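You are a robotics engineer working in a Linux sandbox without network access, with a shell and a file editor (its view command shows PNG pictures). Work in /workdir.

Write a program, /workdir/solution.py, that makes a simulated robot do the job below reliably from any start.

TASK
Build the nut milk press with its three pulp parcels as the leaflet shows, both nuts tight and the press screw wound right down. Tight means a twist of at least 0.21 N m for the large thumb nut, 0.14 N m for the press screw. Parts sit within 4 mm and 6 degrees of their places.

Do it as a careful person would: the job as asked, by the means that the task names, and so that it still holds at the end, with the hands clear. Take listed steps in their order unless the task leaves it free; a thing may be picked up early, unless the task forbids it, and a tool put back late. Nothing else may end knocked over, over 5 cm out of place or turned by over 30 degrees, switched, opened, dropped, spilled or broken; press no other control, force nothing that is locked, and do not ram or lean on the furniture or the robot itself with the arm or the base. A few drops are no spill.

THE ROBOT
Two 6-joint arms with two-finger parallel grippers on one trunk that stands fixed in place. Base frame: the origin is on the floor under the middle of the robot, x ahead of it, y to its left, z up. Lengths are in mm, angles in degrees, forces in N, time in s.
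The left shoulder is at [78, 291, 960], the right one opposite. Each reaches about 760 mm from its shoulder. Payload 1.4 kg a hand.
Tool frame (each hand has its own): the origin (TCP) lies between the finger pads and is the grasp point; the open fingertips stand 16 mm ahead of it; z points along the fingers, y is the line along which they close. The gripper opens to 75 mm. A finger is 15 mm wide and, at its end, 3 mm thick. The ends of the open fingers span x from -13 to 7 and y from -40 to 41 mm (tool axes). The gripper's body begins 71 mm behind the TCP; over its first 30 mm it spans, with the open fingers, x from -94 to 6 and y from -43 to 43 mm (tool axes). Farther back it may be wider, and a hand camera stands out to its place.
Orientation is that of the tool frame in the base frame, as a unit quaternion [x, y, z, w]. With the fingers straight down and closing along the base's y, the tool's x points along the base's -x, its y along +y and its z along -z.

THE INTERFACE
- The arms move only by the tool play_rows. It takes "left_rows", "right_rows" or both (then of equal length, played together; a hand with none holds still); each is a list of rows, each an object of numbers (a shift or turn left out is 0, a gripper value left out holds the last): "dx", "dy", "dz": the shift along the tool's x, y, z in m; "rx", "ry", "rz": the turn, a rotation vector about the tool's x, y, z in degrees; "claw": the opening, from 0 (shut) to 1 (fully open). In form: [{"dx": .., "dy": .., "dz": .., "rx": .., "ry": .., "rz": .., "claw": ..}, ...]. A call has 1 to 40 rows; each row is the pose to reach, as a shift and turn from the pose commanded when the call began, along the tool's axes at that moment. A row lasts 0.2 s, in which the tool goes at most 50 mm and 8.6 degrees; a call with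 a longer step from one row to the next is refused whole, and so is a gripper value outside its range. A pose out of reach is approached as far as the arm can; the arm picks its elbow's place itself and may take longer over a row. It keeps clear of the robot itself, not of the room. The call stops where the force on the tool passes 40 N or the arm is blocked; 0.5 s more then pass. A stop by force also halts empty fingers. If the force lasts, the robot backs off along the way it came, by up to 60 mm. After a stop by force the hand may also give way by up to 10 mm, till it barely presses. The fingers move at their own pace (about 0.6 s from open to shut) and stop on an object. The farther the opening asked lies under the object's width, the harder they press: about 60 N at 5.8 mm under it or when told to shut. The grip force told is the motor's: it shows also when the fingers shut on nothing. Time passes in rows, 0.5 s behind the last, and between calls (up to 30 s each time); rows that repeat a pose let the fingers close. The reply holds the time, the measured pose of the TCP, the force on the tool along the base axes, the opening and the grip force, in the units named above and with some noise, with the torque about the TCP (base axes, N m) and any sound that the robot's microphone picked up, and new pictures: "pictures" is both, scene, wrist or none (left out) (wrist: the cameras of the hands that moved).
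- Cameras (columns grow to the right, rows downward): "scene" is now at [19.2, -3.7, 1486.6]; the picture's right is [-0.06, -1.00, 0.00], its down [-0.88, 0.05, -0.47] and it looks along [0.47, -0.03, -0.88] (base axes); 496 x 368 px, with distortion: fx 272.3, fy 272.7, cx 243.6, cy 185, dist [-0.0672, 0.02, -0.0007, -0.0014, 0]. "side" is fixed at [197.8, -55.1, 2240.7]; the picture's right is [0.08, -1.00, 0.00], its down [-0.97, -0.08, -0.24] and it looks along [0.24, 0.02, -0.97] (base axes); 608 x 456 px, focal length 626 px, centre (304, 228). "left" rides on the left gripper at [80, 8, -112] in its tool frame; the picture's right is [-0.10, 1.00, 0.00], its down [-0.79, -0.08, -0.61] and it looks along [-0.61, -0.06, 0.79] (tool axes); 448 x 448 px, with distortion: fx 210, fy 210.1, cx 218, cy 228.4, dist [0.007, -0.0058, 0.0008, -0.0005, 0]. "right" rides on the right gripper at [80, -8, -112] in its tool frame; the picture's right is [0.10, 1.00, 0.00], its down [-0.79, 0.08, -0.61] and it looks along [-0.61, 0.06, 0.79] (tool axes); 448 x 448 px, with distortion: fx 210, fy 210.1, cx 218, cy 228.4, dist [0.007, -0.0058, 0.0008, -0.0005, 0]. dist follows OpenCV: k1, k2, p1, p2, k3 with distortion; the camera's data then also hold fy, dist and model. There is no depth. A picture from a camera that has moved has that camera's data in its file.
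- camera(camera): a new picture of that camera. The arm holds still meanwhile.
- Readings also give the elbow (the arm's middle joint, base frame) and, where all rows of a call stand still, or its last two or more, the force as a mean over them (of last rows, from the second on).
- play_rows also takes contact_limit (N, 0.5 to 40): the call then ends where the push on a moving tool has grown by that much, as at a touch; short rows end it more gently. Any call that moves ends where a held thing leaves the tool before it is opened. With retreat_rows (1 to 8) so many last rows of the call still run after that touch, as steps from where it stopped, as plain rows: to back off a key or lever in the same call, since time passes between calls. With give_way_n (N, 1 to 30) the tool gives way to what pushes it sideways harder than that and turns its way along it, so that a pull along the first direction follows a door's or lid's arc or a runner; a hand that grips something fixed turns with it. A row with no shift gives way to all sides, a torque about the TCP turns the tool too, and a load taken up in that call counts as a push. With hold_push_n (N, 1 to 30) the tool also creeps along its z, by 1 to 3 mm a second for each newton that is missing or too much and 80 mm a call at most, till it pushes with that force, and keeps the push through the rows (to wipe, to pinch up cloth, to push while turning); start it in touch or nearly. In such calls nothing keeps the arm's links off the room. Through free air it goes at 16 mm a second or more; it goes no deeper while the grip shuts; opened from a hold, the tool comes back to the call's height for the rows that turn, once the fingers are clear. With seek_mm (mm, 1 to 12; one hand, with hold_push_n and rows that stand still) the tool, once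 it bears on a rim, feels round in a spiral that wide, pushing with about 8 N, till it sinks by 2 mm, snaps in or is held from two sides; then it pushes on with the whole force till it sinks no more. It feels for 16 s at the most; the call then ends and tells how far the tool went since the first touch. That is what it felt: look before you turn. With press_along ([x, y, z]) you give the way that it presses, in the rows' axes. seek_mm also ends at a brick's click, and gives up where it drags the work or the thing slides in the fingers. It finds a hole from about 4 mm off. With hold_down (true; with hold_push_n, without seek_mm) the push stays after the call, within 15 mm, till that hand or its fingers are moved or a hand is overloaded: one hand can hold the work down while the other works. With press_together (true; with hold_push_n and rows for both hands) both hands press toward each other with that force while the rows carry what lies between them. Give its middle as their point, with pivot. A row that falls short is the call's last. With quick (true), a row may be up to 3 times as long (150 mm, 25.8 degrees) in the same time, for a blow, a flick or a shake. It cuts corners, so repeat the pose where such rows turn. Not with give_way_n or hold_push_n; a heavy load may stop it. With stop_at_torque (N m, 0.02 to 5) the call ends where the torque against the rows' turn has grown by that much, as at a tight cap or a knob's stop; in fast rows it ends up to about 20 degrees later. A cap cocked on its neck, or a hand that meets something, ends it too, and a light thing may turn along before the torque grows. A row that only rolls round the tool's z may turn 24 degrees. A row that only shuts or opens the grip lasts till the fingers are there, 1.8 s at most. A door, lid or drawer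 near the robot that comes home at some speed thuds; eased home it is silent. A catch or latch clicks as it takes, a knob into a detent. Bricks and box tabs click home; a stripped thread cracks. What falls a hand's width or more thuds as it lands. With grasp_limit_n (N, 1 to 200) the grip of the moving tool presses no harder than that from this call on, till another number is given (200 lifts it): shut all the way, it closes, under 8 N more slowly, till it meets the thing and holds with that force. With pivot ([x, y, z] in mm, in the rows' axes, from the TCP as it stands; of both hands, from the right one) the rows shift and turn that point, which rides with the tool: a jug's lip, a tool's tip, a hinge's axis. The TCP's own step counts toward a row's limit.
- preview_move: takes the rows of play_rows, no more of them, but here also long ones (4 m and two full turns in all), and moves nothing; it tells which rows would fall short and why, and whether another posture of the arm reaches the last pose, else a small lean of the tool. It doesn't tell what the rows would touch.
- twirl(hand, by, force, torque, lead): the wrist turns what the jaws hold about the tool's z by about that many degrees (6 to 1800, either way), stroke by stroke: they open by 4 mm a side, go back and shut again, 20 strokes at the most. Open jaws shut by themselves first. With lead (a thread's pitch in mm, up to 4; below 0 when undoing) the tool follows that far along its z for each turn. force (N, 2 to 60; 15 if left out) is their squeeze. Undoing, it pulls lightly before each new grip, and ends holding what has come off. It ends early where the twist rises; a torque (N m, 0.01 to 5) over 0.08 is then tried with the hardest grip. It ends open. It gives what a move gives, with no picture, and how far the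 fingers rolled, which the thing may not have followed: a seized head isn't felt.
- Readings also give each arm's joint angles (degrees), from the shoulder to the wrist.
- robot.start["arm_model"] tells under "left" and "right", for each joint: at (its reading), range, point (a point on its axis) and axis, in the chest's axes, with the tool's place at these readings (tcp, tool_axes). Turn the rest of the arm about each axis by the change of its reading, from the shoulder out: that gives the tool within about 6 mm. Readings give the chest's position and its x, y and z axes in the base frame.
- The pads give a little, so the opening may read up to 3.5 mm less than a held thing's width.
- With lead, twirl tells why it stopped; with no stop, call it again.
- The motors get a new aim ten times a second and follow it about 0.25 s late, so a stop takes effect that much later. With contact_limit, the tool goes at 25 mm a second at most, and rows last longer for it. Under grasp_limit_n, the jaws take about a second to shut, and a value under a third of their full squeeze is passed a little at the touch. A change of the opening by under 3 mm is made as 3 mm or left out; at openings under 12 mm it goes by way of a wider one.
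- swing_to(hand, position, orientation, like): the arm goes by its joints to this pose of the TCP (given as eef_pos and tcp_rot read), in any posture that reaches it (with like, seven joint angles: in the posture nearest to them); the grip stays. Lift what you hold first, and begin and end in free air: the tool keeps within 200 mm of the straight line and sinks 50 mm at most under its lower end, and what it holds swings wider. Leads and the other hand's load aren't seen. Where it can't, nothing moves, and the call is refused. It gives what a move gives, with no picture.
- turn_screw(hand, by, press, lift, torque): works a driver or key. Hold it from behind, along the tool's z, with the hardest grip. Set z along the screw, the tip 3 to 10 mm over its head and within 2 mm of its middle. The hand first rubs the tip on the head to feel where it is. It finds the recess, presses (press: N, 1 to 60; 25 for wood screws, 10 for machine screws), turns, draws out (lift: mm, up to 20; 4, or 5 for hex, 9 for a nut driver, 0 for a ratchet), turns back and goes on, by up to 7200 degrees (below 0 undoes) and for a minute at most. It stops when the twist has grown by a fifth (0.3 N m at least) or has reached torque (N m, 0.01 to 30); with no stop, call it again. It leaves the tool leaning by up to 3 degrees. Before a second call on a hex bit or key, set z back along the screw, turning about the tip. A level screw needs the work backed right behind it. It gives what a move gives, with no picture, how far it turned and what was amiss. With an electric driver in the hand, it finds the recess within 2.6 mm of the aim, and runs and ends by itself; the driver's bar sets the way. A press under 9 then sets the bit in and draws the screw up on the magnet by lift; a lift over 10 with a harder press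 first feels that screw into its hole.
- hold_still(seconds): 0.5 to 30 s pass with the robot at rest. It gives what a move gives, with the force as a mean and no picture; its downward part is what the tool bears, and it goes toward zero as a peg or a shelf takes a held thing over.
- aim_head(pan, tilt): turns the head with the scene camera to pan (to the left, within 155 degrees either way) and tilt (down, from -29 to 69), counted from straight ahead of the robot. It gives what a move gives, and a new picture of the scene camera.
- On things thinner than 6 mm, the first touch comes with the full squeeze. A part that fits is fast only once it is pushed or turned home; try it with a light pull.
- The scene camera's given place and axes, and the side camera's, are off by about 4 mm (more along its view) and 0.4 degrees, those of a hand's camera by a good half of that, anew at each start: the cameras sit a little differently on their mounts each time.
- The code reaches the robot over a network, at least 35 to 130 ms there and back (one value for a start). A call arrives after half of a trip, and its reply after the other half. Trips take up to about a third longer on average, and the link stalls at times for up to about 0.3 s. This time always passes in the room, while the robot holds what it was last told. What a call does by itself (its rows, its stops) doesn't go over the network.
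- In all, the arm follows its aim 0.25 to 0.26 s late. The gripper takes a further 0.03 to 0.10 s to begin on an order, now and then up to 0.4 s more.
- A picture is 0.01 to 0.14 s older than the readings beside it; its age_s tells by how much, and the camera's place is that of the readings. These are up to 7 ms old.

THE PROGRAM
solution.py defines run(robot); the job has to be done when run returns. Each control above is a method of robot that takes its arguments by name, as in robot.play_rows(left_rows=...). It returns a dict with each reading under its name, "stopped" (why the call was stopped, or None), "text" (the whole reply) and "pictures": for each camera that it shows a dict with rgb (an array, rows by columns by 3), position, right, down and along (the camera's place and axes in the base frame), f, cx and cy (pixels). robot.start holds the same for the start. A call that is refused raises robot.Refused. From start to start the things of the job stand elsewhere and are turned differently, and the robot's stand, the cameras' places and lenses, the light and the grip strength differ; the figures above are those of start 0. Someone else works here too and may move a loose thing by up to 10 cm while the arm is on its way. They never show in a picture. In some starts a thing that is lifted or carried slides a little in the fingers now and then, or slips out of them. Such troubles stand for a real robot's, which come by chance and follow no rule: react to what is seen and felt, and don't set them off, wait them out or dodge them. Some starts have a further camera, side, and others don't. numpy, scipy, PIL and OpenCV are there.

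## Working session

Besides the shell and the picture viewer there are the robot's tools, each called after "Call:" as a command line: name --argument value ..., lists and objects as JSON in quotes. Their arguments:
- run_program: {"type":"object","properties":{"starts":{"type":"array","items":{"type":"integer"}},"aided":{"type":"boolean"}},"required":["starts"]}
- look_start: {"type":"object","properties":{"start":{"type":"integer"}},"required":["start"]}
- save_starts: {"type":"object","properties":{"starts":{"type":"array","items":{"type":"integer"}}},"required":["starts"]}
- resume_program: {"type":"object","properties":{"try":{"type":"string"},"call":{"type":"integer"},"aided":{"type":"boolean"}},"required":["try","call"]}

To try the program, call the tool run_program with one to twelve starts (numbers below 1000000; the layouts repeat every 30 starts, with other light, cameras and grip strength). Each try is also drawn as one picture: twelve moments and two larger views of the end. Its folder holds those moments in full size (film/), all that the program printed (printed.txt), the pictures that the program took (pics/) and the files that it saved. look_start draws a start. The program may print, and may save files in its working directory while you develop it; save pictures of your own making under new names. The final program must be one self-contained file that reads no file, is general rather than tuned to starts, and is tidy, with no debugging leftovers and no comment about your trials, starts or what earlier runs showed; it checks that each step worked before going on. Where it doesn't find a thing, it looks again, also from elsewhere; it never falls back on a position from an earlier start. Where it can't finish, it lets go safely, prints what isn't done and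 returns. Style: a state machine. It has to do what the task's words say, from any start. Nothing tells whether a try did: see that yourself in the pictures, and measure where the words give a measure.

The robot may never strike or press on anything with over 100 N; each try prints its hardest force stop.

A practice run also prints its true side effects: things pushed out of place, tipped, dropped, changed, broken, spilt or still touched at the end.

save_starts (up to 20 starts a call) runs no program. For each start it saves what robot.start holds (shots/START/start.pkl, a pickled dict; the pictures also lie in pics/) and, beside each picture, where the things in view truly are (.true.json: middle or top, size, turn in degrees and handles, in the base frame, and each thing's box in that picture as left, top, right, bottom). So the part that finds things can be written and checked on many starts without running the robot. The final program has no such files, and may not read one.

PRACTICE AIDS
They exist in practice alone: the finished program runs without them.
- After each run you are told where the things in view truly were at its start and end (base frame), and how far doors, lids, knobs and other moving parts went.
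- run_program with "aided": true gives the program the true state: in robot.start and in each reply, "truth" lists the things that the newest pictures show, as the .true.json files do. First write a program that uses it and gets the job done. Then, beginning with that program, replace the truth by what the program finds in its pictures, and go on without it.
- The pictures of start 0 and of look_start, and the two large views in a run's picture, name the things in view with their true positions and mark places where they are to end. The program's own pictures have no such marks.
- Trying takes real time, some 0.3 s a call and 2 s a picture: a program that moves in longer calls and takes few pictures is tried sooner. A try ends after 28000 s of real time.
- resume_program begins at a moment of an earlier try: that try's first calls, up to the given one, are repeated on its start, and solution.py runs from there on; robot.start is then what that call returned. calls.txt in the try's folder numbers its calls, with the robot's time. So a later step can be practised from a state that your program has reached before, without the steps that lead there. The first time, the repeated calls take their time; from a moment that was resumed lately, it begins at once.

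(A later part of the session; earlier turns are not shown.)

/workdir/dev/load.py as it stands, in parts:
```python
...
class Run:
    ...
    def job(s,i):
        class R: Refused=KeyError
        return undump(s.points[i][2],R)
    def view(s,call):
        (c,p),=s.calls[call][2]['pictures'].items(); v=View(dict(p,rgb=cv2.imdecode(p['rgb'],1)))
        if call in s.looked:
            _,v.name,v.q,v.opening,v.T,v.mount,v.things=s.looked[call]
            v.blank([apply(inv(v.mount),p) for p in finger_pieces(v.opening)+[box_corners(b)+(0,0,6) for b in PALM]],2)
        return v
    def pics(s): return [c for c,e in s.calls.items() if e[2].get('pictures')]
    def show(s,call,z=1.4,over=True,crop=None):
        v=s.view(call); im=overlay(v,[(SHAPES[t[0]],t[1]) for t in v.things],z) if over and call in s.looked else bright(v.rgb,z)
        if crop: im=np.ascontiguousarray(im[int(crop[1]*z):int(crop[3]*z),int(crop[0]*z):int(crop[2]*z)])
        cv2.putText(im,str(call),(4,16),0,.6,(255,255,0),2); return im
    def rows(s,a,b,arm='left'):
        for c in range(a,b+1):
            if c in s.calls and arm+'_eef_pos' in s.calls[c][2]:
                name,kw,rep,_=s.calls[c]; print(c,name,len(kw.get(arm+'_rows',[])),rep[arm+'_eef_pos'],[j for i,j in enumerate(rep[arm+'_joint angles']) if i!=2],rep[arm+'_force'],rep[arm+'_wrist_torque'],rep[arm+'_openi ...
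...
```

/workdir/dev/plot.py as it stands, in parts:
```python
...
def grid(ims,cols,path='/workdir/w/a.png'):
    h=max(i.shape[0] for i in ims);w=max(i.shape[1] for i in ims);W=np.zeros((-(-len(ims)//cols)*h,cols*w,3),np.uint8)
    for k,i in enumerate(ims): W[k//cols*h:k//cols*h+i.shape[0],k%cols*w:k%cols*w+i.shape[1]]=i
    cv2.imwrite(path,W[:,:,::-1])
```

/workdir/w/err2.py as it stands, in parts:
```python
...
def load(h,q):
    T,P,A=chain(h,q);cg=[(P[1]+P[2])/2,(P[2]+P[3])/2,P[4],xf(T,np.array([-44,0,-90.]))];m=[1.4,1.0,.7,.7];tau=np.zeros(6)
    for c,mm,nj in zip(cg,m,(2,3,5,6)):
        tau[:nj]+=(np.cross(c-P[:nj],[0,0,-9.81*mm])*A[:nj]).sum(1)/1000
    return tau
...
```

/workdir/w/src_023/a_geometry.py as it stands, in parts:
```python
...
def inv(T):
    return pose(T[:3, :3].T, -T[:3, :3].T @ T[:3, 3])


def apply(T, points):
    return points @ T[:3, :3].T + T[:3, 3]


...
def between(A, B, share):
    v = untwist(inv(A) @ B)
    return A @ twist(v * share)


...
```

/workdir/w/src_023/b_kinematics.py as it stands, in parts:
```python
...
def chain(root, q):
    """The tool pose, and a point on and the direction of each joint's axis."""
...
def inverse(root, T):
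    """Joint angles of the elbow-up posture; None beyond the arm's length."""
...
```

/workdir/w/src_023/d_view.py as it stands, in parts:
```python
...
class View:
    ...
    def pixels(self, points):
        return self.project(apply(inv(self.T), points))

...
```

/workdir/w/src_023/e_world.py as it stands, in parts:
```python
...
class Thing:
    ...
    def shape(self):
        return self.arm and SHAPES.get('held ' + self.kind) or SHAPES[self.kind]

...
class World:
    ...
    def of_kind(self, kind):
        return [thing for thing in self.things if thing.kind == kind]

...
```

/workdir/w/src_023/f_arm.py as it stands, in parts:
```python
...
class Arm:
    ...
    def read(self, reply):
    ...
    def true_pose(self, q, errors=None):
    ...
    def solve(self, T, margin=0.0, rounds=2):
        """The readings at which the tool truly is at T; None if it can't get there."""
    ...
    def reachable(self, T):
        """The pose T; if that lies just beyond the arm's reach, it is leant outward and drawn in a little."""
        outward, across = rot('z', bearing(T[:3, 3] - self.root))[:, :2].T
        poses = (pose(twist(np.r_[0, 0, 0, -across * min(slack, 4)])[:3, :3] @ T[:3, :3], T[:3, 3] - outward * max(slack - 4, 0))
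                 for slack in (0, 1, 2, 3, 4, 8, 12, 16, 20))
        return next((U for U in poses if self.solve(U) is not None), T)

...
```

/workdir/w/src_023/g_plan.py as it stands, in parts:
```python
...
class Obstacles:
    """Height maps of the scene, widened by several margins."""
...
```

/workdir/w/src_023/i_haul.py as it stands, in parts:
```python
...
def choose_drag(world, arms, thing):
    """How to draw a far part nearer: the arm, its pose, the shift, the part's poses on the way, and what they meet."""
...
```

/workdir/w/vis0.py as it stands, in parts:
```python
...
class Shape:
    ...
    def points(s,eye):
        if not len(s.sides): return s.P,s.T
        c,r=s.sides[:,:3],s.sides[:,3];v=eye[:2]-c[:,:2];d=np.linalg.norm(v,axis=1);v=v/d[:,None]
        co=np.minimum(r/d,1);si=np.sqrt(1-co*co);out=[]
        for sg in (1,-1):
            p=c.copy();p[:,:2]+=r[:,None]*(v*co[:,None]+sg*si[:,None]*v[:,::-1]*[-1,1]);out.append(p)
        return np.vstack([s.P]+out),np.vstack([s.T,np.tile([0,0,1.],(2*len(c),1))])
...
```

```bash
cd /workdir && export OMP_NUM_THREADS=1 OPENBLAS_NUM_THREADS=1 && python - <<'E'
exec(open('/workdir/dev/load.py').read())
r=Run('023_start119'); pics=r.pics(); print([ (c,r.calls[c][0]) for c in pics if 100<c<175])
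for i in (2,9,11,12,13):
    J=r.job(i); print(i,r.points[i][0],[(t.kind,t.T[:2,3].round()) for t in J.world.things if t.kind in('base','screw','holder')])
heads=[c for c in pics if r.calls[c][0]=='aim_head']; a=[c for c in heads if c<155][-1]
ims=[r.show(a,2.2,False,(60,60,360,300)),r.show(161,2.2,False,(60,60,360,300))]
grid(ims,2)
J=r.job(9); arm=J.left; q=np.array([-7.6,24.9,141.3,-47,3.4,-1.3])
for q in (q,r.sent[155][1][-1]):
    T=arm.true_pose(q); print(T[:3,3],'cam',(T@arm.mount)[:3,3], 'low', apply(T@arm.mount,Obstacles.CAMERA)[:,2].min(), chain(arm.root,q)[1].round())
E
```

```text
[(101, 'camera'), (110, 'camera'), (113, 'camera'), (121, 'camera'), (125, 'camera'), (131, 'aim_head'), (133, 'camera'), (142, 'camera'), (146, 'camera'), (154, 'camera'), (161, 'aim_head'), (163, 'camera'), (171, 'camera')]
2 30 [('base', array([519., 152.])), ('holder', array([351., 193.])), ('screw', array([292., 263.]))]
9 154 [('base', array([520., 152.])), ('holder', array([351., 193.])), ('screw', array([291., 265.]))]
11 161 [('base', array([520., 152.])), ('holder', array([351., 193.])), ('screw', array([291., 265.]))]
12 161 [('base', array([520., 152.])), ('holder', array([351., 193.])), ('screw', array([291., 265.]))]
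13 208 [('base', array([403., 418.])), ('holder', array([350., 193.])), ('screw', array([290., 265.]))]
[484.38 255.66 823.28] cam [357.11 278.91 808.68] low 792.4351709984874 [[  60.  300.  960.]
 [  80.  297.  960.]
 [ 190.  283. 1199.]
 [ 306.  267.  976.]
 [ 370.  259.  940.]
 [ 370.  259.  940.]]
[488.48 255.39 821.91] cam [361.94 278.49 801.77] low 784.4986031937459 [[  60.  300.  960.]
 [  80.  297.  960.]
 [ 199.  281. 1195.]
 [ 303.  266.  966.]
 [ 369.  257.  933.]
 [ 369.  257.  933.]]
```

View /workdir/w/a.png

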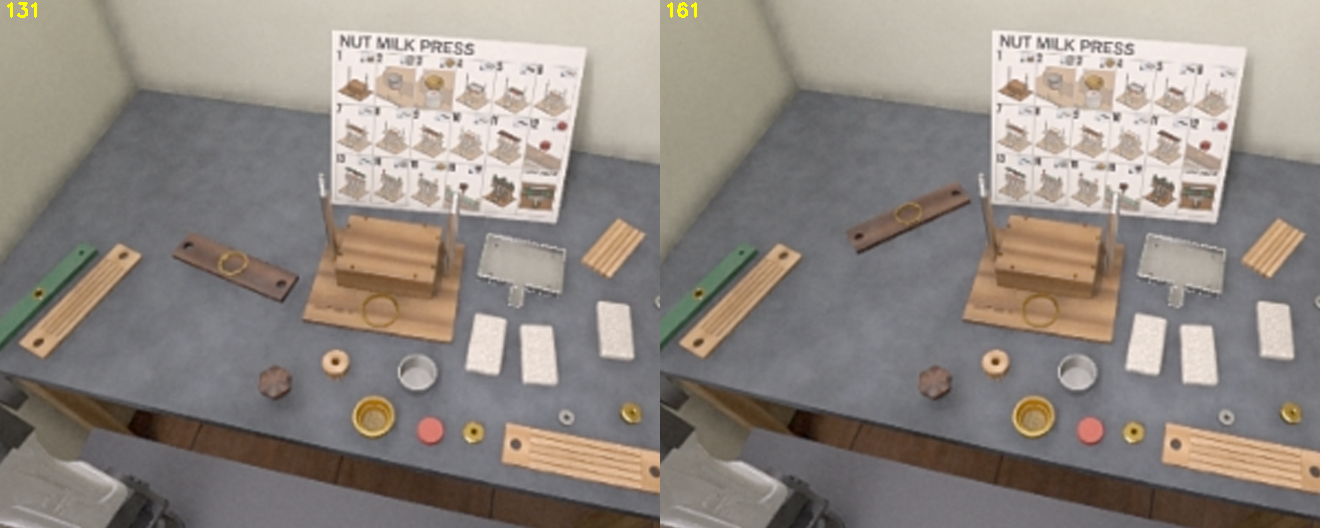

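```bash
cd /workdir && export OMP_NUM_THREADS=1 OPENBLAS_NUM_THREADS=1 && cat src/b_kinematics.py | sed -n 1,30p; python - <<'E'
exec(open('/workdir/dev/load.py').read())
for d in sorted(glob.glob('runs/023*')):
    r=Run(d.split('/')[-1]); L=[(s[2][3],c,s[2].round(),s[1][-1].round()) for c,s in r.sent.items() if s[0]=='left']
    m=min(L,key=lambda x:x[0]); print(d[-3:],m[1],m[2],m[3])
r=Run('023_start119'); print(r.calls[155][2]['text'][600:1400]); print(r.sent[155][1][-8:].round(1)); r.rows(162,165); print(r.sent[162][1][-1])
E
```

```text
# ------------------------------------------------------------------ arm kinematics

UPPER_ARM, FOREARM, WRIST_LINK = 264.0, np.array([245.0, 0.0, 60.0]), 74.0
SHOULDER = np.array([20.0, 0.0, 0.0])
WRIST_TO_TCP = np.array([44.0, 0.0, 166.3])
JOINT_LOW = np.array([-135.0, -85, 41, -86, -86, -116])       # the elbow is unsteady when it is straighter
JOINT_HIGH = np.array([135.0, 115, 158, 85.7, 86, 116])
STIFFNESS = np.radians([80.0, 80, 80, 10, 10, 10])            # N m per degree
FRICTION = np.array([0.35, 1.6, 1.0, 1.25, 1.15, 0.8])        # how far each joint trails its aim
SAG = np.array([0.0, -0.25, -0.3, 0.0, 0.0, 0.0])
PLAY = np.array([0.11, 0, 0, 0, 0.05, 0])                     # half the slack between a motor and its link
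STILL = np.array([0.03, 0.03, 0.03, 0.05, 0.06, 0.12])        # steps too small to bother a joint with


def chain(root, q):
    """The tool pose, and a point on and the direction of each joint's axis."""
    R = rot('z', q[0])
    points, axes = [root, root + R @ SHOULDER], [R[:, 2]] + 3 * [R[:, 1]]
    R = R @ rot('y', q[1])
    points.append(points[-1] + UPPER_ARM * R[:, 2])
    R = R @ rot('y', q[2] - 90)
    points.append(points[-1] + R @ FOREARM)
    R = R @ rot('y', q[3] - 90)
    points += 2 * [points[-1] - WRIST_LINK * R[:, 2]]
    axes.append(R[:, 0])
    R = R @ rot('x', q[4]) @ DOWN @ rot('z', q[5])
    axes.append(R[:, 2])
    return pose(R, points[-1] + R @ WRIST_TO_TCP), np.array(points), np.array(axes)
114 136 [ 12.  21. 156. -62.   5.   6.] [ 11.  21. 156. -62.   5.   6.]
115 192 [ 27.  22. 151. -56.   6.  -1.] [ 27.  22. 151. -56.   6.  -1.]
116 211 [ 12.  22. 151. -60.  -1.   2.] [ 12.  22. 151. -60.  -1.   3.]
117 121 [-30.  28. 134. -48.   2.   3.] [-30.  30. 134. -50.   3.   2.]
118 209 [ 15.   3. 153. -39.   0.  -0.] [ 15.   2. 153. -39.   0.  -0.]
119 223 [ 11.  21. 156. -61.   3.  -1.] [ 11.  20. 156. -61.   3.  -1.]
120 158 [ 11.  19. 151. -57.  -3.   4.] [ 11.  18. 151. -59.  -4.   4.]
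121 166 [ 28.   4. 153. -38.   3.   1.] [ 25.   4. 149. -46.  -4.  -0.]
122 82 [ 12.  26. 145. -55.   1.   0.] [ 13.  27. 144. -57.  -0.   1.]
123 194 [ 13.  25. 147. -58.   1.   2.] [ 14.  25. 146. -58.   1.   2.]
124 127 [ 24.   5. 149. -40.   2.  -1.] [ 28.   3. 150. -40.  14.   3.]
125 224 [  2.   5. 153. -37.   3.  -0.] [  2.   5. 153. -37.   3.  -0.]

left joints allow a turn about the tool's z of: [120.0, -120.0]
chest position: [0.1, -0.2, 960.0]
chest axes: [[1.0, 0.0, 0.0], [0.0, 1.0, 0.0], [0.0, 0.0, 1.0]]
head pan, tilt: [12.1, 55.0]
stops so far: 1, the hardest at 40 N
stopped in row 32 (left hand): the force on the tool passed its limit at 40 N (the readings are from after the stop); the commanded pose is now the measured one
[[ -7.9  -4.9 122.5  -4.    4.3  -0.7]
 [ -7.9   1.6 129.1 -13.7   4.3  -0.7]
 [ -7.9   6.3 134.6 -23.9   4.3  -0.7]
 [ -7.9  12.8 138.6 -34.6   4.3  -0.7]
 [ -7.9  21.  141.2 -45.4   4.3  -0.7]
 [ -7.9  25.6 141.8 -50.8   4.3  -0.7]
 [ -7.9  27.  142.  -52.4   4.3  -0.7]
 [ -7.9  27.  142.  -52.4   4.3  -0.7]]
162 play_rows 19 [503.5, 249.6, 865.6] [7.6, 16.0, 134.9, -29.5, 93.6, 1.5] [0.3, 0.4, 4.6] [0.02, 0.14, -0.06] 56.2 0.0 
164 play_rows 8 [553.6, 244.4, 859.7] [7.3, 25.5, 123.0, -27.7, 92.9, 1.2] [-6.5, -0.8, 1.6] [-0.05, -0.15, 0.09] 56.2 0.1 
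165 play_rows 1 [553.5, 243.6, 860.3] [7.4, 25.5, 123.0, -27.8, 93.0, 1.2] [-0.3, -0.8, -0.9] [-0.01, 0.01, -0.03] 56.2 0.1 
[ -7.96  16.9  136.36 -31.47   4.24  -2.01]
```

```bash
cd /workdir && export OMP_NUM_THREADS=1 OPENBLAS_NUM_THREADS=1 && python - <<'E'
exec(open('/workdir/dev/load.py').read())
r=Run('023_start119'); pics=r.pics()
i=[k for k,p in enumerate(r.points) if p[1]=='fetch'][-1]; c0=r.points[i][0]; cs=[c for c in pics if c>c0][:2]
ims=[r.show(c,1.1,False) for c in cs]+[r.show(163,1.1,False)]
f=cv2.imread(sorted(glob.glob(r.dir+'/film/*'))[-1])[...,::-1]; ims.append(cv2.resize(f[:, :f.shape[0]],ims[0].shape[:2]))
# hand pictures that see the screw from the side
best=[]
for c in pics:
    if c in r.looked and c<400:
        T=r.looked[c][4]; p=apply(inv(T),np.array([291,265,765.])); d=np.linalg.norm(p)
        if p[2]>0 and np.abs(p[:2]/p[2]).max()<.9: best.append((abs(T[2,3]-765)/d+d/1500,c))
for _,c in sorted(best)[:2]:
    v=r.view(c); u=v.pixels(np.array([[291,265,765.]]))[0]; x,y=np.clip(u-60,0,328); ims.append(cv2.resize(r.show(c,4,False,(x,y,x+120,y+120)),ims[0].shape[:2]))
grid(ims,3)
E
```

```text
(no output)
```

View /workdir/w/a.png

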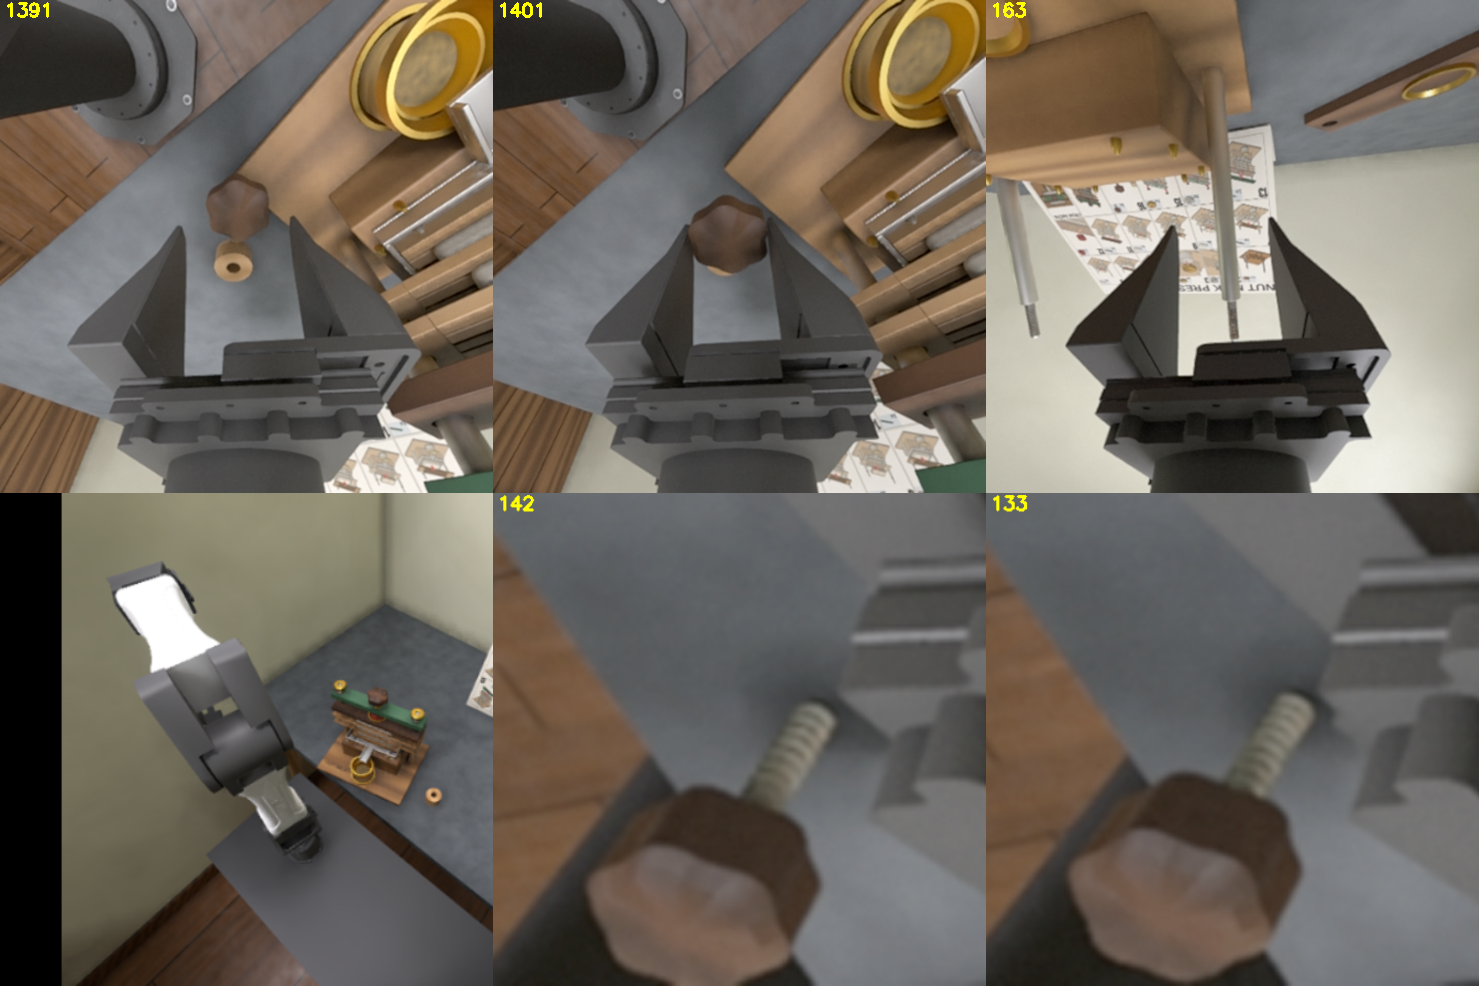

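```bash
cd /workdir && export OMP_NUM_THREADS=1 OPENBLAS_NUM_THREADS=1 && python - <<'E'
exec(open('/workdir/dev/load.py').read())
r=Run('023_start122'); J0=r.job(25); th=J0.world.of_kind('short rack')[0]; arm,hook,shift,poses,bl=choose_drag(J0.world,J0.arms,th); local=inv(th.T)@hook
print(arm.solve(hook)); J=r.job(26); arm=J.right; th=J.world.of_kind('short rack')[0]; H=th.T@local; print(H[:3,3]-hook[:3,3],inverse(arm.root,H),arm.solve(H)); U=arm.reachable(H); print(U[:3,3]-H[:3,3],arm.solve(U))
for i in range(1,5):
    X=between(arm.pose,U,i/4); print(arm.solve(X),inverse(arm.root,X),arm.solve(X,-20))
E
grep -A70 "fit step 0" runs/023_start116/trace.txt | grep -v "held\|align" | head -48 | cut -c1-120; grep -B4 "pan does not sit" runs/023_start116/trace.txt;  grep -B8 -A12 "missed the screw" runs/023_start116/trace.txt | cut -c1-150
```

```text
[ 33.75  75.7   46.06  15.28  -2.99 -85.43]
[-1.18  0.98  0.01] [ 33.83  82.35  33.27  24.46  -2.93 -86.51] [ 34.34  74.62  48.2   13.85  -3.32 -84.58]
[0. 0. 0.] [ 34.34  74.62  48.2   13.85  -3.32 -84.58]
None [ 33.54  80.47  31.31  28.47  -2.67 -86.87] None
None [ 33.64  80.99  32.19  27.02  -2.75 -86.75] None
None [ 33.74  81.62  32.83  25.69  -2.84 -86.63] None
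[ 34.34  74.62  48.2   13.85  -3.32 -84.58] [ 33.83  82.35  33.27  24.46  -2.93 -86.51] [ 34.34  74.62  48.2   13.85  -3.32 -84.58]
[17] fit step 0 call 263 t 422 real 638
   hover 0.68 0.81 [ 1.1  0.3  2.   0.1  1.2 -0.2]
   hover 0.70 0.81 [ 1.3  0.1  2.2  0.1  1.3 -0.2]
   lowered [-9.3 -0.5 -3.  -0.1  4.  -0.2]
   seen 0.71 [-3.6 -1.  -2.4 -0.8 -3.2 -0.2] proud -0.79
   hover 0.67 0.82 [0.9 1.1 5.5 0.1 0.3 0.4]
   hover 0.68 0.82 [ 3.2  0.3  4.6 -0.2  0.3  0.5]
   lowered [-14.8  -0.7  -0.7  -0.4   5.    0.5]
   seen 0.69 [-14.1  -0.4  -0.2  -0.3   5.1   0.5] proud 2.24
   hover 0.68 0.80 [-1.9  0.5  3.1  0.1  1.   0.1]
   hover 0.68 0.82 [ 0.5 -0.1  2.1 -0.1  0.9  0.2]
   lowered [-15.2  -0.9  -1.2  -0.3   4.7   0.2]
   seen 0.68 [-14.5  -0.9  -0.7  -0.2   4.9   0.3] proud 1.62
   hover 0.68 0.81 [-0.3 -0.5  3.1 -0.1  0.9 -0.3]
   hover 0.68 0.82 [ 1.1 -0.   2.5  0.   0.9 -0.3]
   lowered [-15.5  -0.6  -1.   -0.1   5.1  -0.2]
   seen 0.73 [-14.8  -0.2  -0.3  -0.    5.1  -0.3] proud 2.17
   hover 0.68 0.82 [ 0.  -0.3  3.3 -0.   0.4 -0.2]
   hover 0.70 0.82 [ 3.2  0.1  2.3  0.1 -0.2 -0.1]
   lowered [-6.9 -0.2 -1.5  0.1  2.4 -0.2]
   seen 0.68 [-6.  -0.  -0.8  0.1  2.3 -0.1] proud 0.29
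   hover 0.68 0.81 [-2.1  0.5  3.3  0.   0.6 -0.1]
   hover 0.67 0.82 [ 1.3 -0.2  1.8 -0.1 -0.2 -0. ]
   lowered [-8.7 -0.7 -1.6 -0.3  2.4 -0. ]
   seen 0.66 [-7.5 -0.3 -0.9 -0.2  2.2 -0. ] proud 0.21
   hover 0.67 0.81 [ 0.8 -1.   4.  -0.2  0.2 -0.3]
   hover 0.68 0.82 [ 3.5  0.1  3.   0.1 -0.3 -0.4]
   lowered [-7.9 -0.2 -1.5  0.1  2.5 -0.3]
   seen 0.67 [-6.9 -0.1 -0.8  0.1  2.3 -0.4] proud 0.32
   hover 0.67 0.81 [-0.8  0.4  3.5  0.1  0.3  0.3]
   hover 0.68 0.81 [ 1.7  0.1  2.3  0.  -0.   0.3]
--
[22] fit step 0 call 414 t 601 real 946
   hover 0.71 0.78 [1.2 3.9 4.3 0.5 0.3 0.5]
   hover 0.70 0.77 [ 3.4 -0.2  4.  -0.8 -0.2  0.5]
   lowered [-9.2 -0.9 -3.5 -0.9  2.7  0.6]
   seen 0.68 [-7.2 -0.4 -3.5 -0.7  2.9  0.5] proud -2.06
   hover 0.71 0.78 [-1.   0.8  6.1  0.1 -0.2  0.1]
   hover 0.73 0.78 [ 5.   0.5  5.5  0.  -1.6  0.1]
   lowered [-8.2 -0.3 -4.5 -0.2  1.7  0.1]
   seen 0.67 [-6.7 -0.2 -4.5 -0.1  1.8  0.1] proud -3.64
[23] check step 0 call 442 t 633 real 1001
   lies 0.76 0.65 [ 0.1 -0.9] let go [ 0.1 -1.6  0.7]
   free 0.76 0.67 [ 0.3 -2.   1.4] 0.75 False
[24] advance step 0 call 444 t 634 real 1004
Step 1 done: cup
[25] fetch step 1 call 444 t 634 real 1004
   fetch sieve best 0.21 plan 2.98
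   seen 0.80 [-0.3 -2.  -5.6 -0.2  0.3 -0.1] proud -5.05
[32] check step 2 call 546 t 761 real 1204
   lies 0.80 0.61 [-0.5  0.1] let go [-0.4  0.9 -0.9]
   free 0.78 0.67 [-0.5 -5.4  1.1] 4.80 True
Trouble: the pan does not sit
[133] fetch step 16 call 1587 t 2385 real 3354
   fetch screw best 2.68 plan None
   shift screw left 6.06 tilt -8 0 0 [405.1 238. ] 28.94 [368. 168.] -30.00
   confirm screw 0.82 False 0.00
     trim [4.4 1. ] 1.02
     trim [2.  1.2] 1.16
   at grasp [ 0.8  0.8  0.1  0.1  0.2 -0. ]
   closed 47.30 27.00
Trouble: the jaws missed the screw
[134] recover step 16 call 1599 t 2402 real 3370
[135] search step 16 call 1608 t 2418 real 3381
   missing []
[136] fetch step 16 call 1608 t 2418 real 3381
   fetch screw best 2.67 plan None
   shift screw left 9.99 tilt -8 0 0 [406.  237.6] -31.16 [452. 168.] -15.00
   confirm screw 0.81 False 0.00
     trim [1.] 0.97
     trim [0.2] 0.22
   at grasp [-0.1 -0.1  0.1  0.   0.2  0.1]
   closed 47.00 26.70
     held 0.83 0.73 0.83 0.78 [ 0.2 -0.1  0.1 -1.2 -1.6 -0.3]
```

```bash
cd /workdir && wc -l src/*.py && cat src/h_skills.py
```

```text
   107 src/a_geometry.py
    69 src/b_kinematics.py
   215 src/c_shapes.py
   150 src/d_view.py
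   139 src/d_wfind.py
   212 src/e_world.py
   271 src/f_arm.py
   239 src/g_plan.py
   350 src/h_skills.py
   253 src/i_haul.py
   428 src/j_job.py
  2433 total


# ------------------------------------------------------------------ looking, picking and placing

HOVER = 40.0
SURVEY = [(230, -8, 985, 0, 0), (440, -30, 1030, 22, 0), (260, -40, 985, 0, 20),
          (440, 0, 1030, 22, -15), (230, 35, 985, 0, -20), (440, 32, 1030, 22, 15)]


def note(*words):
    print(*words, flush=True)


def about(arm, T, roll):
    """The upright pose at T's place that is turned clockwise by roll from the arm's heading."""
    return flat(*T[:3, 3], bearing(T[:3, 3] - arm.root) - roll)


def upright(thing):
    """The level pose that is nearest to a thing's, at the height where it is gripped."""
    hold = PARTS[thing.kind].holds[0]
    point = flat(0, hold.y, (hold.low + hold.high) / 2)
    return flat(*(thing.T @ point)[:3, 3], yaw_of(thing.T)) @ inv(point)


class Hands:
    """What the two arms can do with the things in the world."""

    def __init__(self, robot):
        self.robot, self.world = robot, World()
        self.left, self.right = self.arms = [Arm(robot, self.world, name) for name in ('left', 'right')]
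        self.left.both = self.right.both = self.arms
        self.drag = 10.0               # the force that it takes to slide the base
        self.errand = None             # the arm that was last sent somewhere, and the pose it was sent to

    def go(self, arm, goal, opening):
        """Takes an arm round the things on the table to the joint angles goal."""
        if arm.adrift:
            self.back_off(arm)
            arm.jump(arm.q)
        corners = route(arm, Obstacles(self.world), goal, max(arm.opening, opening or 0))
        arm.follow(arm.pace(corners), opening, free=True)

    def park(self, arm):
        rest = inverse(arm.root, arm.station(230, 75, 1030, 10))
        if np.abs(arm.q - rest).max() > 6:
            self.go(arm, rest, 75)

    def travel(self, arm, T, opening=None):
        self.errand, goal = (arm, T), arm.solve(T)
        if goal is None:
            raise Trouble(f'out of the {arm.name} arm\'s reach')
        self.park(self.right if arm is self.left else self.left)
        self.go(arm, goal, opening)

    def back_off(self, arm):
        """Takes the hand up until it is clear, drawing it in where the arm is too short for that."""
        obstacles = Obstacles(self.world)
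        for _ in range(10):
            if obstacles.allow(arm, arm.q, arm.opening, ROOMY, arm.held):
                break
            try:
                goals = arm.line(arm.reachable(raised(arm.pose, 24)), 0.3)
            except Trouble:
                goals = arm.pace([arm.q, np.clip(arm.q - (0, 3, 0, 0, 0, 0), JOINT_LOW + 2, JOINT_HIGH - 2)], 0.3)
            arm.follow(goals)

    def overview(self, pan=12, also=()):
        """Checks with the head's camera where the loose things lie, and looks for those that are missing."""
        for arm in self.arms:
            self.park(arm)
        view = View(self.robot.aim_head(pan=pan, tilt=55)['pictures']['scene'])
        unsure = [thing for thing in self.world.known if not thing.fitted and thing.kind not in ('base', 'holder')] + list(also)
        for thing in unsure:
            thing.lost = True
        self.world.search(view, head=True)
        for thing in unsure:
            thing.lost &= not self.world.vacant(thing.kind, thing.T)

    def scan(self, arm, turn=0):
        """Looks over the arm's side of the table; this also calibrates the arm."""
        views, obstacles = [], Obstacles(self.world)
        for reach, heading, height, tilt, roll in SURVEY:
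            q = inverse(arm.root, arm.station(reach, heading + turn, height, tilt, roll))
            if obstacles.allow(arm, q, 75, ROOMY):
                self.travel(arm, arm.true_pose(q), 75)
                views.append(arm.view())
        if not arm.calibrated:
            arm.find_mount(views)
        for view in views:
            self.world.search(arm.take_in(view))

    def confirm(self, arm, thing):
        """Makes sure from close by that the thing is where it is believed to be, unless another one hides it."""
        self.world.doubt([thing], LYING * [1.5, 1.5, 1, 1, 1, 1.0 * bool(thing.shape.period)])
        view = arm.look()
        before, quality = thing.T, thing.quality
        thing.lost = True
        self.world.search(view)
        trace('   confirm', thing.kind, quality, thing.lost, gap(before, thing.T)[0])
        if thing.lost and (quality is None or quality > 0.57):
            thing.lost = False
        if thing.lost or gap(before, thing.T)[0] > 15:
            raise Trouble(f'the {thing.kind} has been moved')
        if thing.T is not before:
            arm.look()

    def widest(self, arm, thing, grasp, T):
        """The widest opening, up to the grasp's own, at which the fingers are clear of the other things at the pose T."""
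        obstacles, least = Obstacles(self.world, [thing]), grasp.hold.width + 10
        return next((width for width in np.arange(grasp.opening, least, -3) if obstacles.allow(arm, arm.q, width, T=T)), least)

    def pick(self, arm, thing, grasp, start):
        """Takes a thing up from the table."""
        self.world.put(thing, start, LYING * 1.5)
        self.travel(arm, raised(start @ grasp.T, HOVER), grasp.opening)
        self.confirm(arm, thing)
        self.take(arm, thing, grasp, thing.T @ grasp.T)

    def take(self, arm, thing, grasp, target):
        """Goes down from above to the pose target, grips the thing and lifts it."""
        above, opening = raised(target, grasp.hold.high - grasp.hold.low + 6), self.widest(arm, thing, grasp, target)
        arm.follow(arm.line(above), opening, free=True)
        arm.trim(above, 2.5)
        arm.follow(arm.line(target, 0.15))
        arm.trim(target, 1.5)
        trace('   at grasp', untwist(inv(target) @ arm.pose))
        if arm.pose[2, 3] - target[2, 3] > grasp.hold.high - grasp.hold.low - 2:
            raise Trouble(f'the fingers do not get down beside the {thing.kind}')
        arm.relax()
        arm.grip(0, grasp_limit_n=PARTS[thing.kind].squeeze)
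        trace('   closed', arm.opening, arm.squeeze)
        if abs(arm.opening - grasp.hold.width + 1) > 5:
            arm.grip(opening)
            raise Trouble(f'the jaws missed the {thing.kind}')
        T = inv(arm.pose) @ thing.T
        T = twist(np.r_[0, 0, 0, -untwist(T @ grasp.T)[3:] * (1, 0, bool(thing.shape.period))]) @ T
        T[1, 3] -= apply(T, np.array([grasp.hold.x, grasp.hold.y, (grasp.hold.low + grasp.hold.high) / 2]))[1]
        self.world.put(thing, T, [1.0, 1.0, 0.8, 1, 1, 1], arm)
        arm.held, arm.grasp = thing, grasp
        arm.follow(arm.line(arm.reachable(raised(arm.pose, HOVER))))
        if thing.fitted:
            thing.fitted = False
            self.back_off(arm)
        self.inspect(arm)
        trace('   lifted', thing.quality, untwist(inv(T) @ thing.T), 'z', thing.place[2, 3] - TABLE)

    def inspect(self, arm, shift=0.0):
        """Takes a picture at rest. The held thing may have slid in the fingers, and the press by about shift on the table."""
        arm.relax()
        view, held, base = arm.view(), arm.held, self.world.base
        if held:
            self.world.doubt([held], (0.5, 0.1, 0.5, 0.15, 0.6, 0.15), np.eye(4))
        for doubt in (shift, 6, 15):
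            self.world.doubt(self.world.press, LYING * [doubt, doubt, 1, 1, 1, doubt / 4])
            arm.take_in(view)
            if not shift or (base.quality or 0) > 0.7:
                break
        if shift and (base.quality or 0) < 0.55:
            raise Trouble('the base is not where it was')
        if held:
            self.follow_slide(arm, view)
        return view

    def follow_slide(self, arm, view):
        """Fits the held thing afresh, slid or turned in the fingers, and takes that pose if it is clearly closer."""
        thing = arm.held
        kept = self.world.best_fit(view, thing, [thing.place], np.full(6, 0.3))
        slides = [(0, 0, 0), (0, 7, 0), (5, 7, 0), (-5, 7, 0), (0, -5, 0), (0, 0, 10), (0, 0, -10)]
        slides += [(0, 0, side * turn) for side in (-1, 1) for turn in (20, 28, 36, 44) if kept[0] < 0.55]
        starts = [arm.pose @ pose(rot('y', turn), (x, 0, z + 8)) @ flat(0, 0, -8) @ thing.T for x, z, turn in slides]
        _, closeness, T = fit = self.world.best_fit(view, thing, starts, (2.5, 2.5, 2.5, 2, 2, 1))
        trace('     held', *kept[:2], *fit[:2], untwist(inv(arm.pose) @ fit[2] @ inv(thing.T)))
        sunk = T[2, 3] < kept[2][2, 3] - 2
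        if closeness > kept[1] + (0.07 if sunk else 0.13):
            self.world.put(thing, inv(arm.pose) @ T, (1.5, 1.5, 1.5, 1.5, 1.5, 1), arm)
            arm.take_in(view)

    def release(self, arm, rise, ground):
        """Lets the held thing go onto the level surface that passes through the pose ground."""
        thing, grasp = arm.held, arm.grasp
        opening = self.widest(arm, thing, grasp, arm.pose)
        self.world.put(thing, levelled(thing.place, ground), np.full(6, 1.2))
        arm.held = None
        arm.relax()
        arm.grip(opening)
        arm.follow(arm.line(arm.reachable(raised(arm.pose, 12)), 0.2))
        arm.follow(arm.line(arm.reachable(raised(arm.pose, rise - 12))), grasp.opening)

    def put(self, arm, target):
        """Sets the held thing down on the table."""
        thing = arm.held

        def over(height):
            return arm.reachable(raised(target @ inv(thing.T), height))

        self.travel(arm, over(HOVER))
        self.inspect(arm)
        arm.follow(arm.line(over(6)), free=True)
        arm.follow(arm.line(over(-6), 0.15))
        trace('   put', untwist(inv(target) @ thing.place))
        self.release(arm, HOVER, target)
        arm.look()
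        self.world.put(thing, levelled(thing.T, target), LYING * 1.5)

    def motions(self, arm):
        """How the held thing's origin and heading change with one degree of each joint."""
        _, points, axes = chain(arm.root, arm.q)
        return np.vstack([np.radians(np.cross(axes, arm.held.place[:3, 3] - points)).T, axes[:, 2]])

    def align(self, arm, target, tolerance):
        """Trims the wrist until lowering the shoulder alone would land the held thing on the target."""
        oblong = arm.held.shape.period >= 180
        joints = [1, 3, 4, 5] if oblong else [1, 3, 4]
        misses = []
        for _ in range(8):
            place, J, change = arm.held.place, self.motions(arm), np.zeros(6)
            miss = np.r_[target[:3, 3] - place[:3, 3], wrap(yaw_of(target) - yaw_of(place))]
            change[joints] = np.linalg.solve(J[:len(joints), joints], miss[:len(joints)])
            change[1] = 0
            wrist = J @ change
            misses.append(np.hypot(*wrist[:2]) + abs(np.radians(wrist[3])) * arm.held.shape.size[0] / 2 * oblong)
            if np.hypot(*wrist[:2]) + abs(np.radians(wrist[3])) * arm.held.shape.size[0] / 2 * oblong < tolerance:
                break
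            arm.pulse(change)
        trace('     align', np.array(misses))

    def land(self, arm, target, tolerance, depth, draw):
        """Lowers the held thing through the pose target() and on by depth, drawing it in half way; tells how deep it got."""
        thing = arm.held
        arm.follow(arm.line(raised(target() @ inv(thing.T), 5), 0.25), free=True)
        for _ in range(2):
            self.inspect(arm, 0.5)
            trace('   hover', thing.quality, self.world.base.quality, untwist(inv(target()) @ thing.place))
            self.align(arm, target(), tolerance)
        J, height = self.motions(arm), thing.place[2, 3] - target()[2, 3]
        down, inward = np.eye(6)[1] / -J[2, 1], np.eye(6)[3] / np.hypot(*J[:2, 3])
        path = [(share * (height + depth / 2), 0) for share in (0.15, 0.4, 0.7, 1)]
        path += [(height + depth / 2, share * draw) for share in (0.3, 0.7, 1, 1) if draw]
        path += [(height + share * depth, draw) for share in (0.75, 1)]
        arm.follow([arm.q + down * sunk + inward * drawn for sunk, drawn in path])
        trace('   lowered', untwist(inv(target()) @ thing.place))
        self.inspect(arm, 0.5)
        half = thing.shape.corners.max(0) * (1, 1, 0)
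        heights = apply(inv(target()) @ thing.place, np.clip(thing.shape.corners, -half, half))[:, 2]
        trace('   seen', thing.quality, untwist(inv(target()) @ thing.place), 'proud', heights.max())
        return -heights.max()

    def thread(self, arm, seat, lip, room, tolerance, draw):
        """Gets the held thing past an edge lip above the pose seat(), with room to sink in; aims a little aside when it catches."""
        for attempt in range(9):
            aside = rot('z', 137 * attempt)[:, 0] * 0.45 * np.sqrt(max(0, attempt - 1)) + (0, 0, lip)
            if self.land(arm, lambda: shifted(seat(), aside), tolerance, min(room, 8) + 3.5, draw) > min(0.4 * room, 3) or room < 2:
                return
        raise Trouble(f'the {arm.held.kind} does not go in')

    def roll_of(self, arm, thing):
        """How far the hand that is round a threaded part is turned clockwise from the arm's heading."""
        return wrap(bearing(thing.T[:3, 3] - arm.root) - yaw_of(arm.pose @ inv(GRASPS[thing.kind][0].T)))

    def turn(self, arm, thing, end, sink=0.0, speed=1.0, **options):
        """Rolls the hand round a threaded part's axis up to the angle end; tells whether a rising twist stopped it."""
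        start = self.roll_of(arm, thing)
        poses = [about(arm, raised(thing.T, -sink * share), start + (end - start) * share) @ GRASPS[thing.kind][0].T
                 for share in np.linspace(0, 1, int(abs(end - start) / 10) + 2)]
        goals = [arm.solve(arm.reachable(T)) for T in poses]
        if any(q is None for q in goals):
            raise Trouble(f'the {arm.name} arm can\'t turn the {thing.kind} there')
        try:
            arm.follow(arm.pace([arm.q] + goals, speed), **options)
        except Trouble:
            if 'torque' not in (arm.reply['stopped'] or ''):
                raise
        trace('     turned', start, self.roll_of(arm, thing), bool(arm.reply['stopped']), 'lag', arm.aim - arm.q, arm.reply['left_force'], arm.reply['left_wrist_torque'], arm.opening, arm.squeeze)
        return bool(arm.reply['stopped'])

    def pull(self, steps, tolerated):
        """Takes the base by a post and draws it on, planning anew as it goes, for as long as that post serves."""
        arm, base, post = self.left, self.world.base, steps[0][0]
        height, tilt = choose_post_grip(self.world, arm, post, first_leg(steps))

        def grip():
            return post_grip(arm, post_at(base.T, post), height, tilt)

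        def standoff(T):
            back = -rot('z', bearing(T[:3, 3] - arm.root))[:, 0]
            poses = [shifted(T, back * far + (0, 0, up)) for far, up in ((50, 10), (25, 60), (0, 115))]
            return next((U for U in poses if arm.solve(U, 1) is not None), poses[-1])

        self.travel(arm, standoff(grip()), 56)
        self.world.doubt(self.world.press, LYING * [2, 2, 1, 1, 1, 1])
        arm.look()
        if (base.quality or 0) < 0.4:
            raise Trouble('the base is not where it was')
        arm.follow(arm.line(shifted(grip(), grip()[:3, 2] * (4, 4, 0)), 0.3), free=True)
        arm.relax()
        arm.grip(0, grasp_limit_n=45)
        trace('   post', post, height, tilt, base.quality, arm.opening)
        for _ in range(20 * (8 < arm.opening < 18)):
            shifts = [post_at(T, post) - post_at(base.T, post) for T in first_leg(steps)]
            if not self.tug(post, [shift for shift in shifts if abs(shift) < 56][-1:] or shifts[:1], height, tilt):
                break
            site = Site(self.world, arm)
            steps = site.clear_part(site.plan(post), tolerated)
            if not steps or steps[0][0] != post:
                break
        arm.grip(56)
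        arm.follow(arm.line(standoff(arm.pose)))
        self.overview(also=[] if (base.quality or 0) > 0.5 else [base])

    def tug(self, post, shifts, height, tilt):
        """Draws the held post a short way, leaning into the base's friction; tells whether the grip is still good."""
        arm, base, shift = self.left, self.world.base, shifts[0]
        start, way = planar(arm.pose)[0], shift / abs(shift)
        goals = [arm.solve(post_grip(arm, start + shift * share, height, tilt)) for share in (0, 0.1, 0.3, 0.5, 0.7, 0.9, 1, 1)]
        if any(q is None for q in goals) or not Obstacles(self.world, self.world.press).allow(arm, goals[-1], 14):
            return False
        force = np.array([way.real, way.imag, 0]) * self.drag
        arm.send([aim + arm.push(force, q) for aim, q in zip(arm.lead(goals)[0], goals)])
        tipped = arm.pose[2, 3] - TABLE - height
        arm.relax(rows=2)
        arm.relax()
        before = post_at(base.T, post)
        guess = dragged(base.T, POSTS[post], planar(arm.pose)[0] - start)[-1]
        self.world.move(base, guess, 5)
        arm.look()
        moved, slip = (post_at(base.T, post) - before) / way, post_at(base.T, post) - planar(arm.pose)[0]
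        trace('     tug', self.drag, np.round(shift), np.round(moved), 'up', tipped, 'slip', np.round(slip), base.quality, untwist(inv(guess) @ base.T)[[0, 1, 5]], base.T[:2, 3], yaw_of(base.T))
        self.drag = np.clip(self.drag + np.clip(0.12 * (abs(shift) - moved.real), -3, 3), 2, 16)
        outward = (slip * np.exp(-1j * np.radians(bearing(arm.pose[:2, 2])))).real
        return tipped < 12 and outward < 7 and abs(slip) < 16 and (base.quality or 0) > 0.4

    def draw_in(self, thing, arm, hook, shift):
        """Lays the shut fingers behind a far part and draws it along the table."""
        local = inv(thing.T) @ hook
        self.back_off(arm)
        arm.grip(0, grasp_limit_n=20)
        self.travel(arm, raised(hook, 30))
        self.confirm(arm, thing)
        hook = arm.reachable(thing.T @ local)
        arm.follow(arm.line(hook, 0.2))
        trace('   hooked', thing.T[:2, 3], yaw_of(thing.T), arm.pose[:3, 3] - hook[:3, 3], arm.q)
        goals = [arm.q] * 2 + arm.line(shifted(hook, shift), 0.2)
        force = shift / np.linalg.norm(shift) * 2 - (0, 0, 3.5)
        arm.send([aim + arm.push(force, q) for aim, q in zip(arm.lead(goals)[0], goals)])
        trace('   drawn', shift, arm.pose[:3, 3] - hook[:3, 3])
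        arm.relax()
        arm.follow(arm.line(arm.reachable(raised(arm.pose, 35))))
        self.overview()
        trace('   now at', thing.lost, thing.T[:2, 3], yaw_of(thing.T))
```

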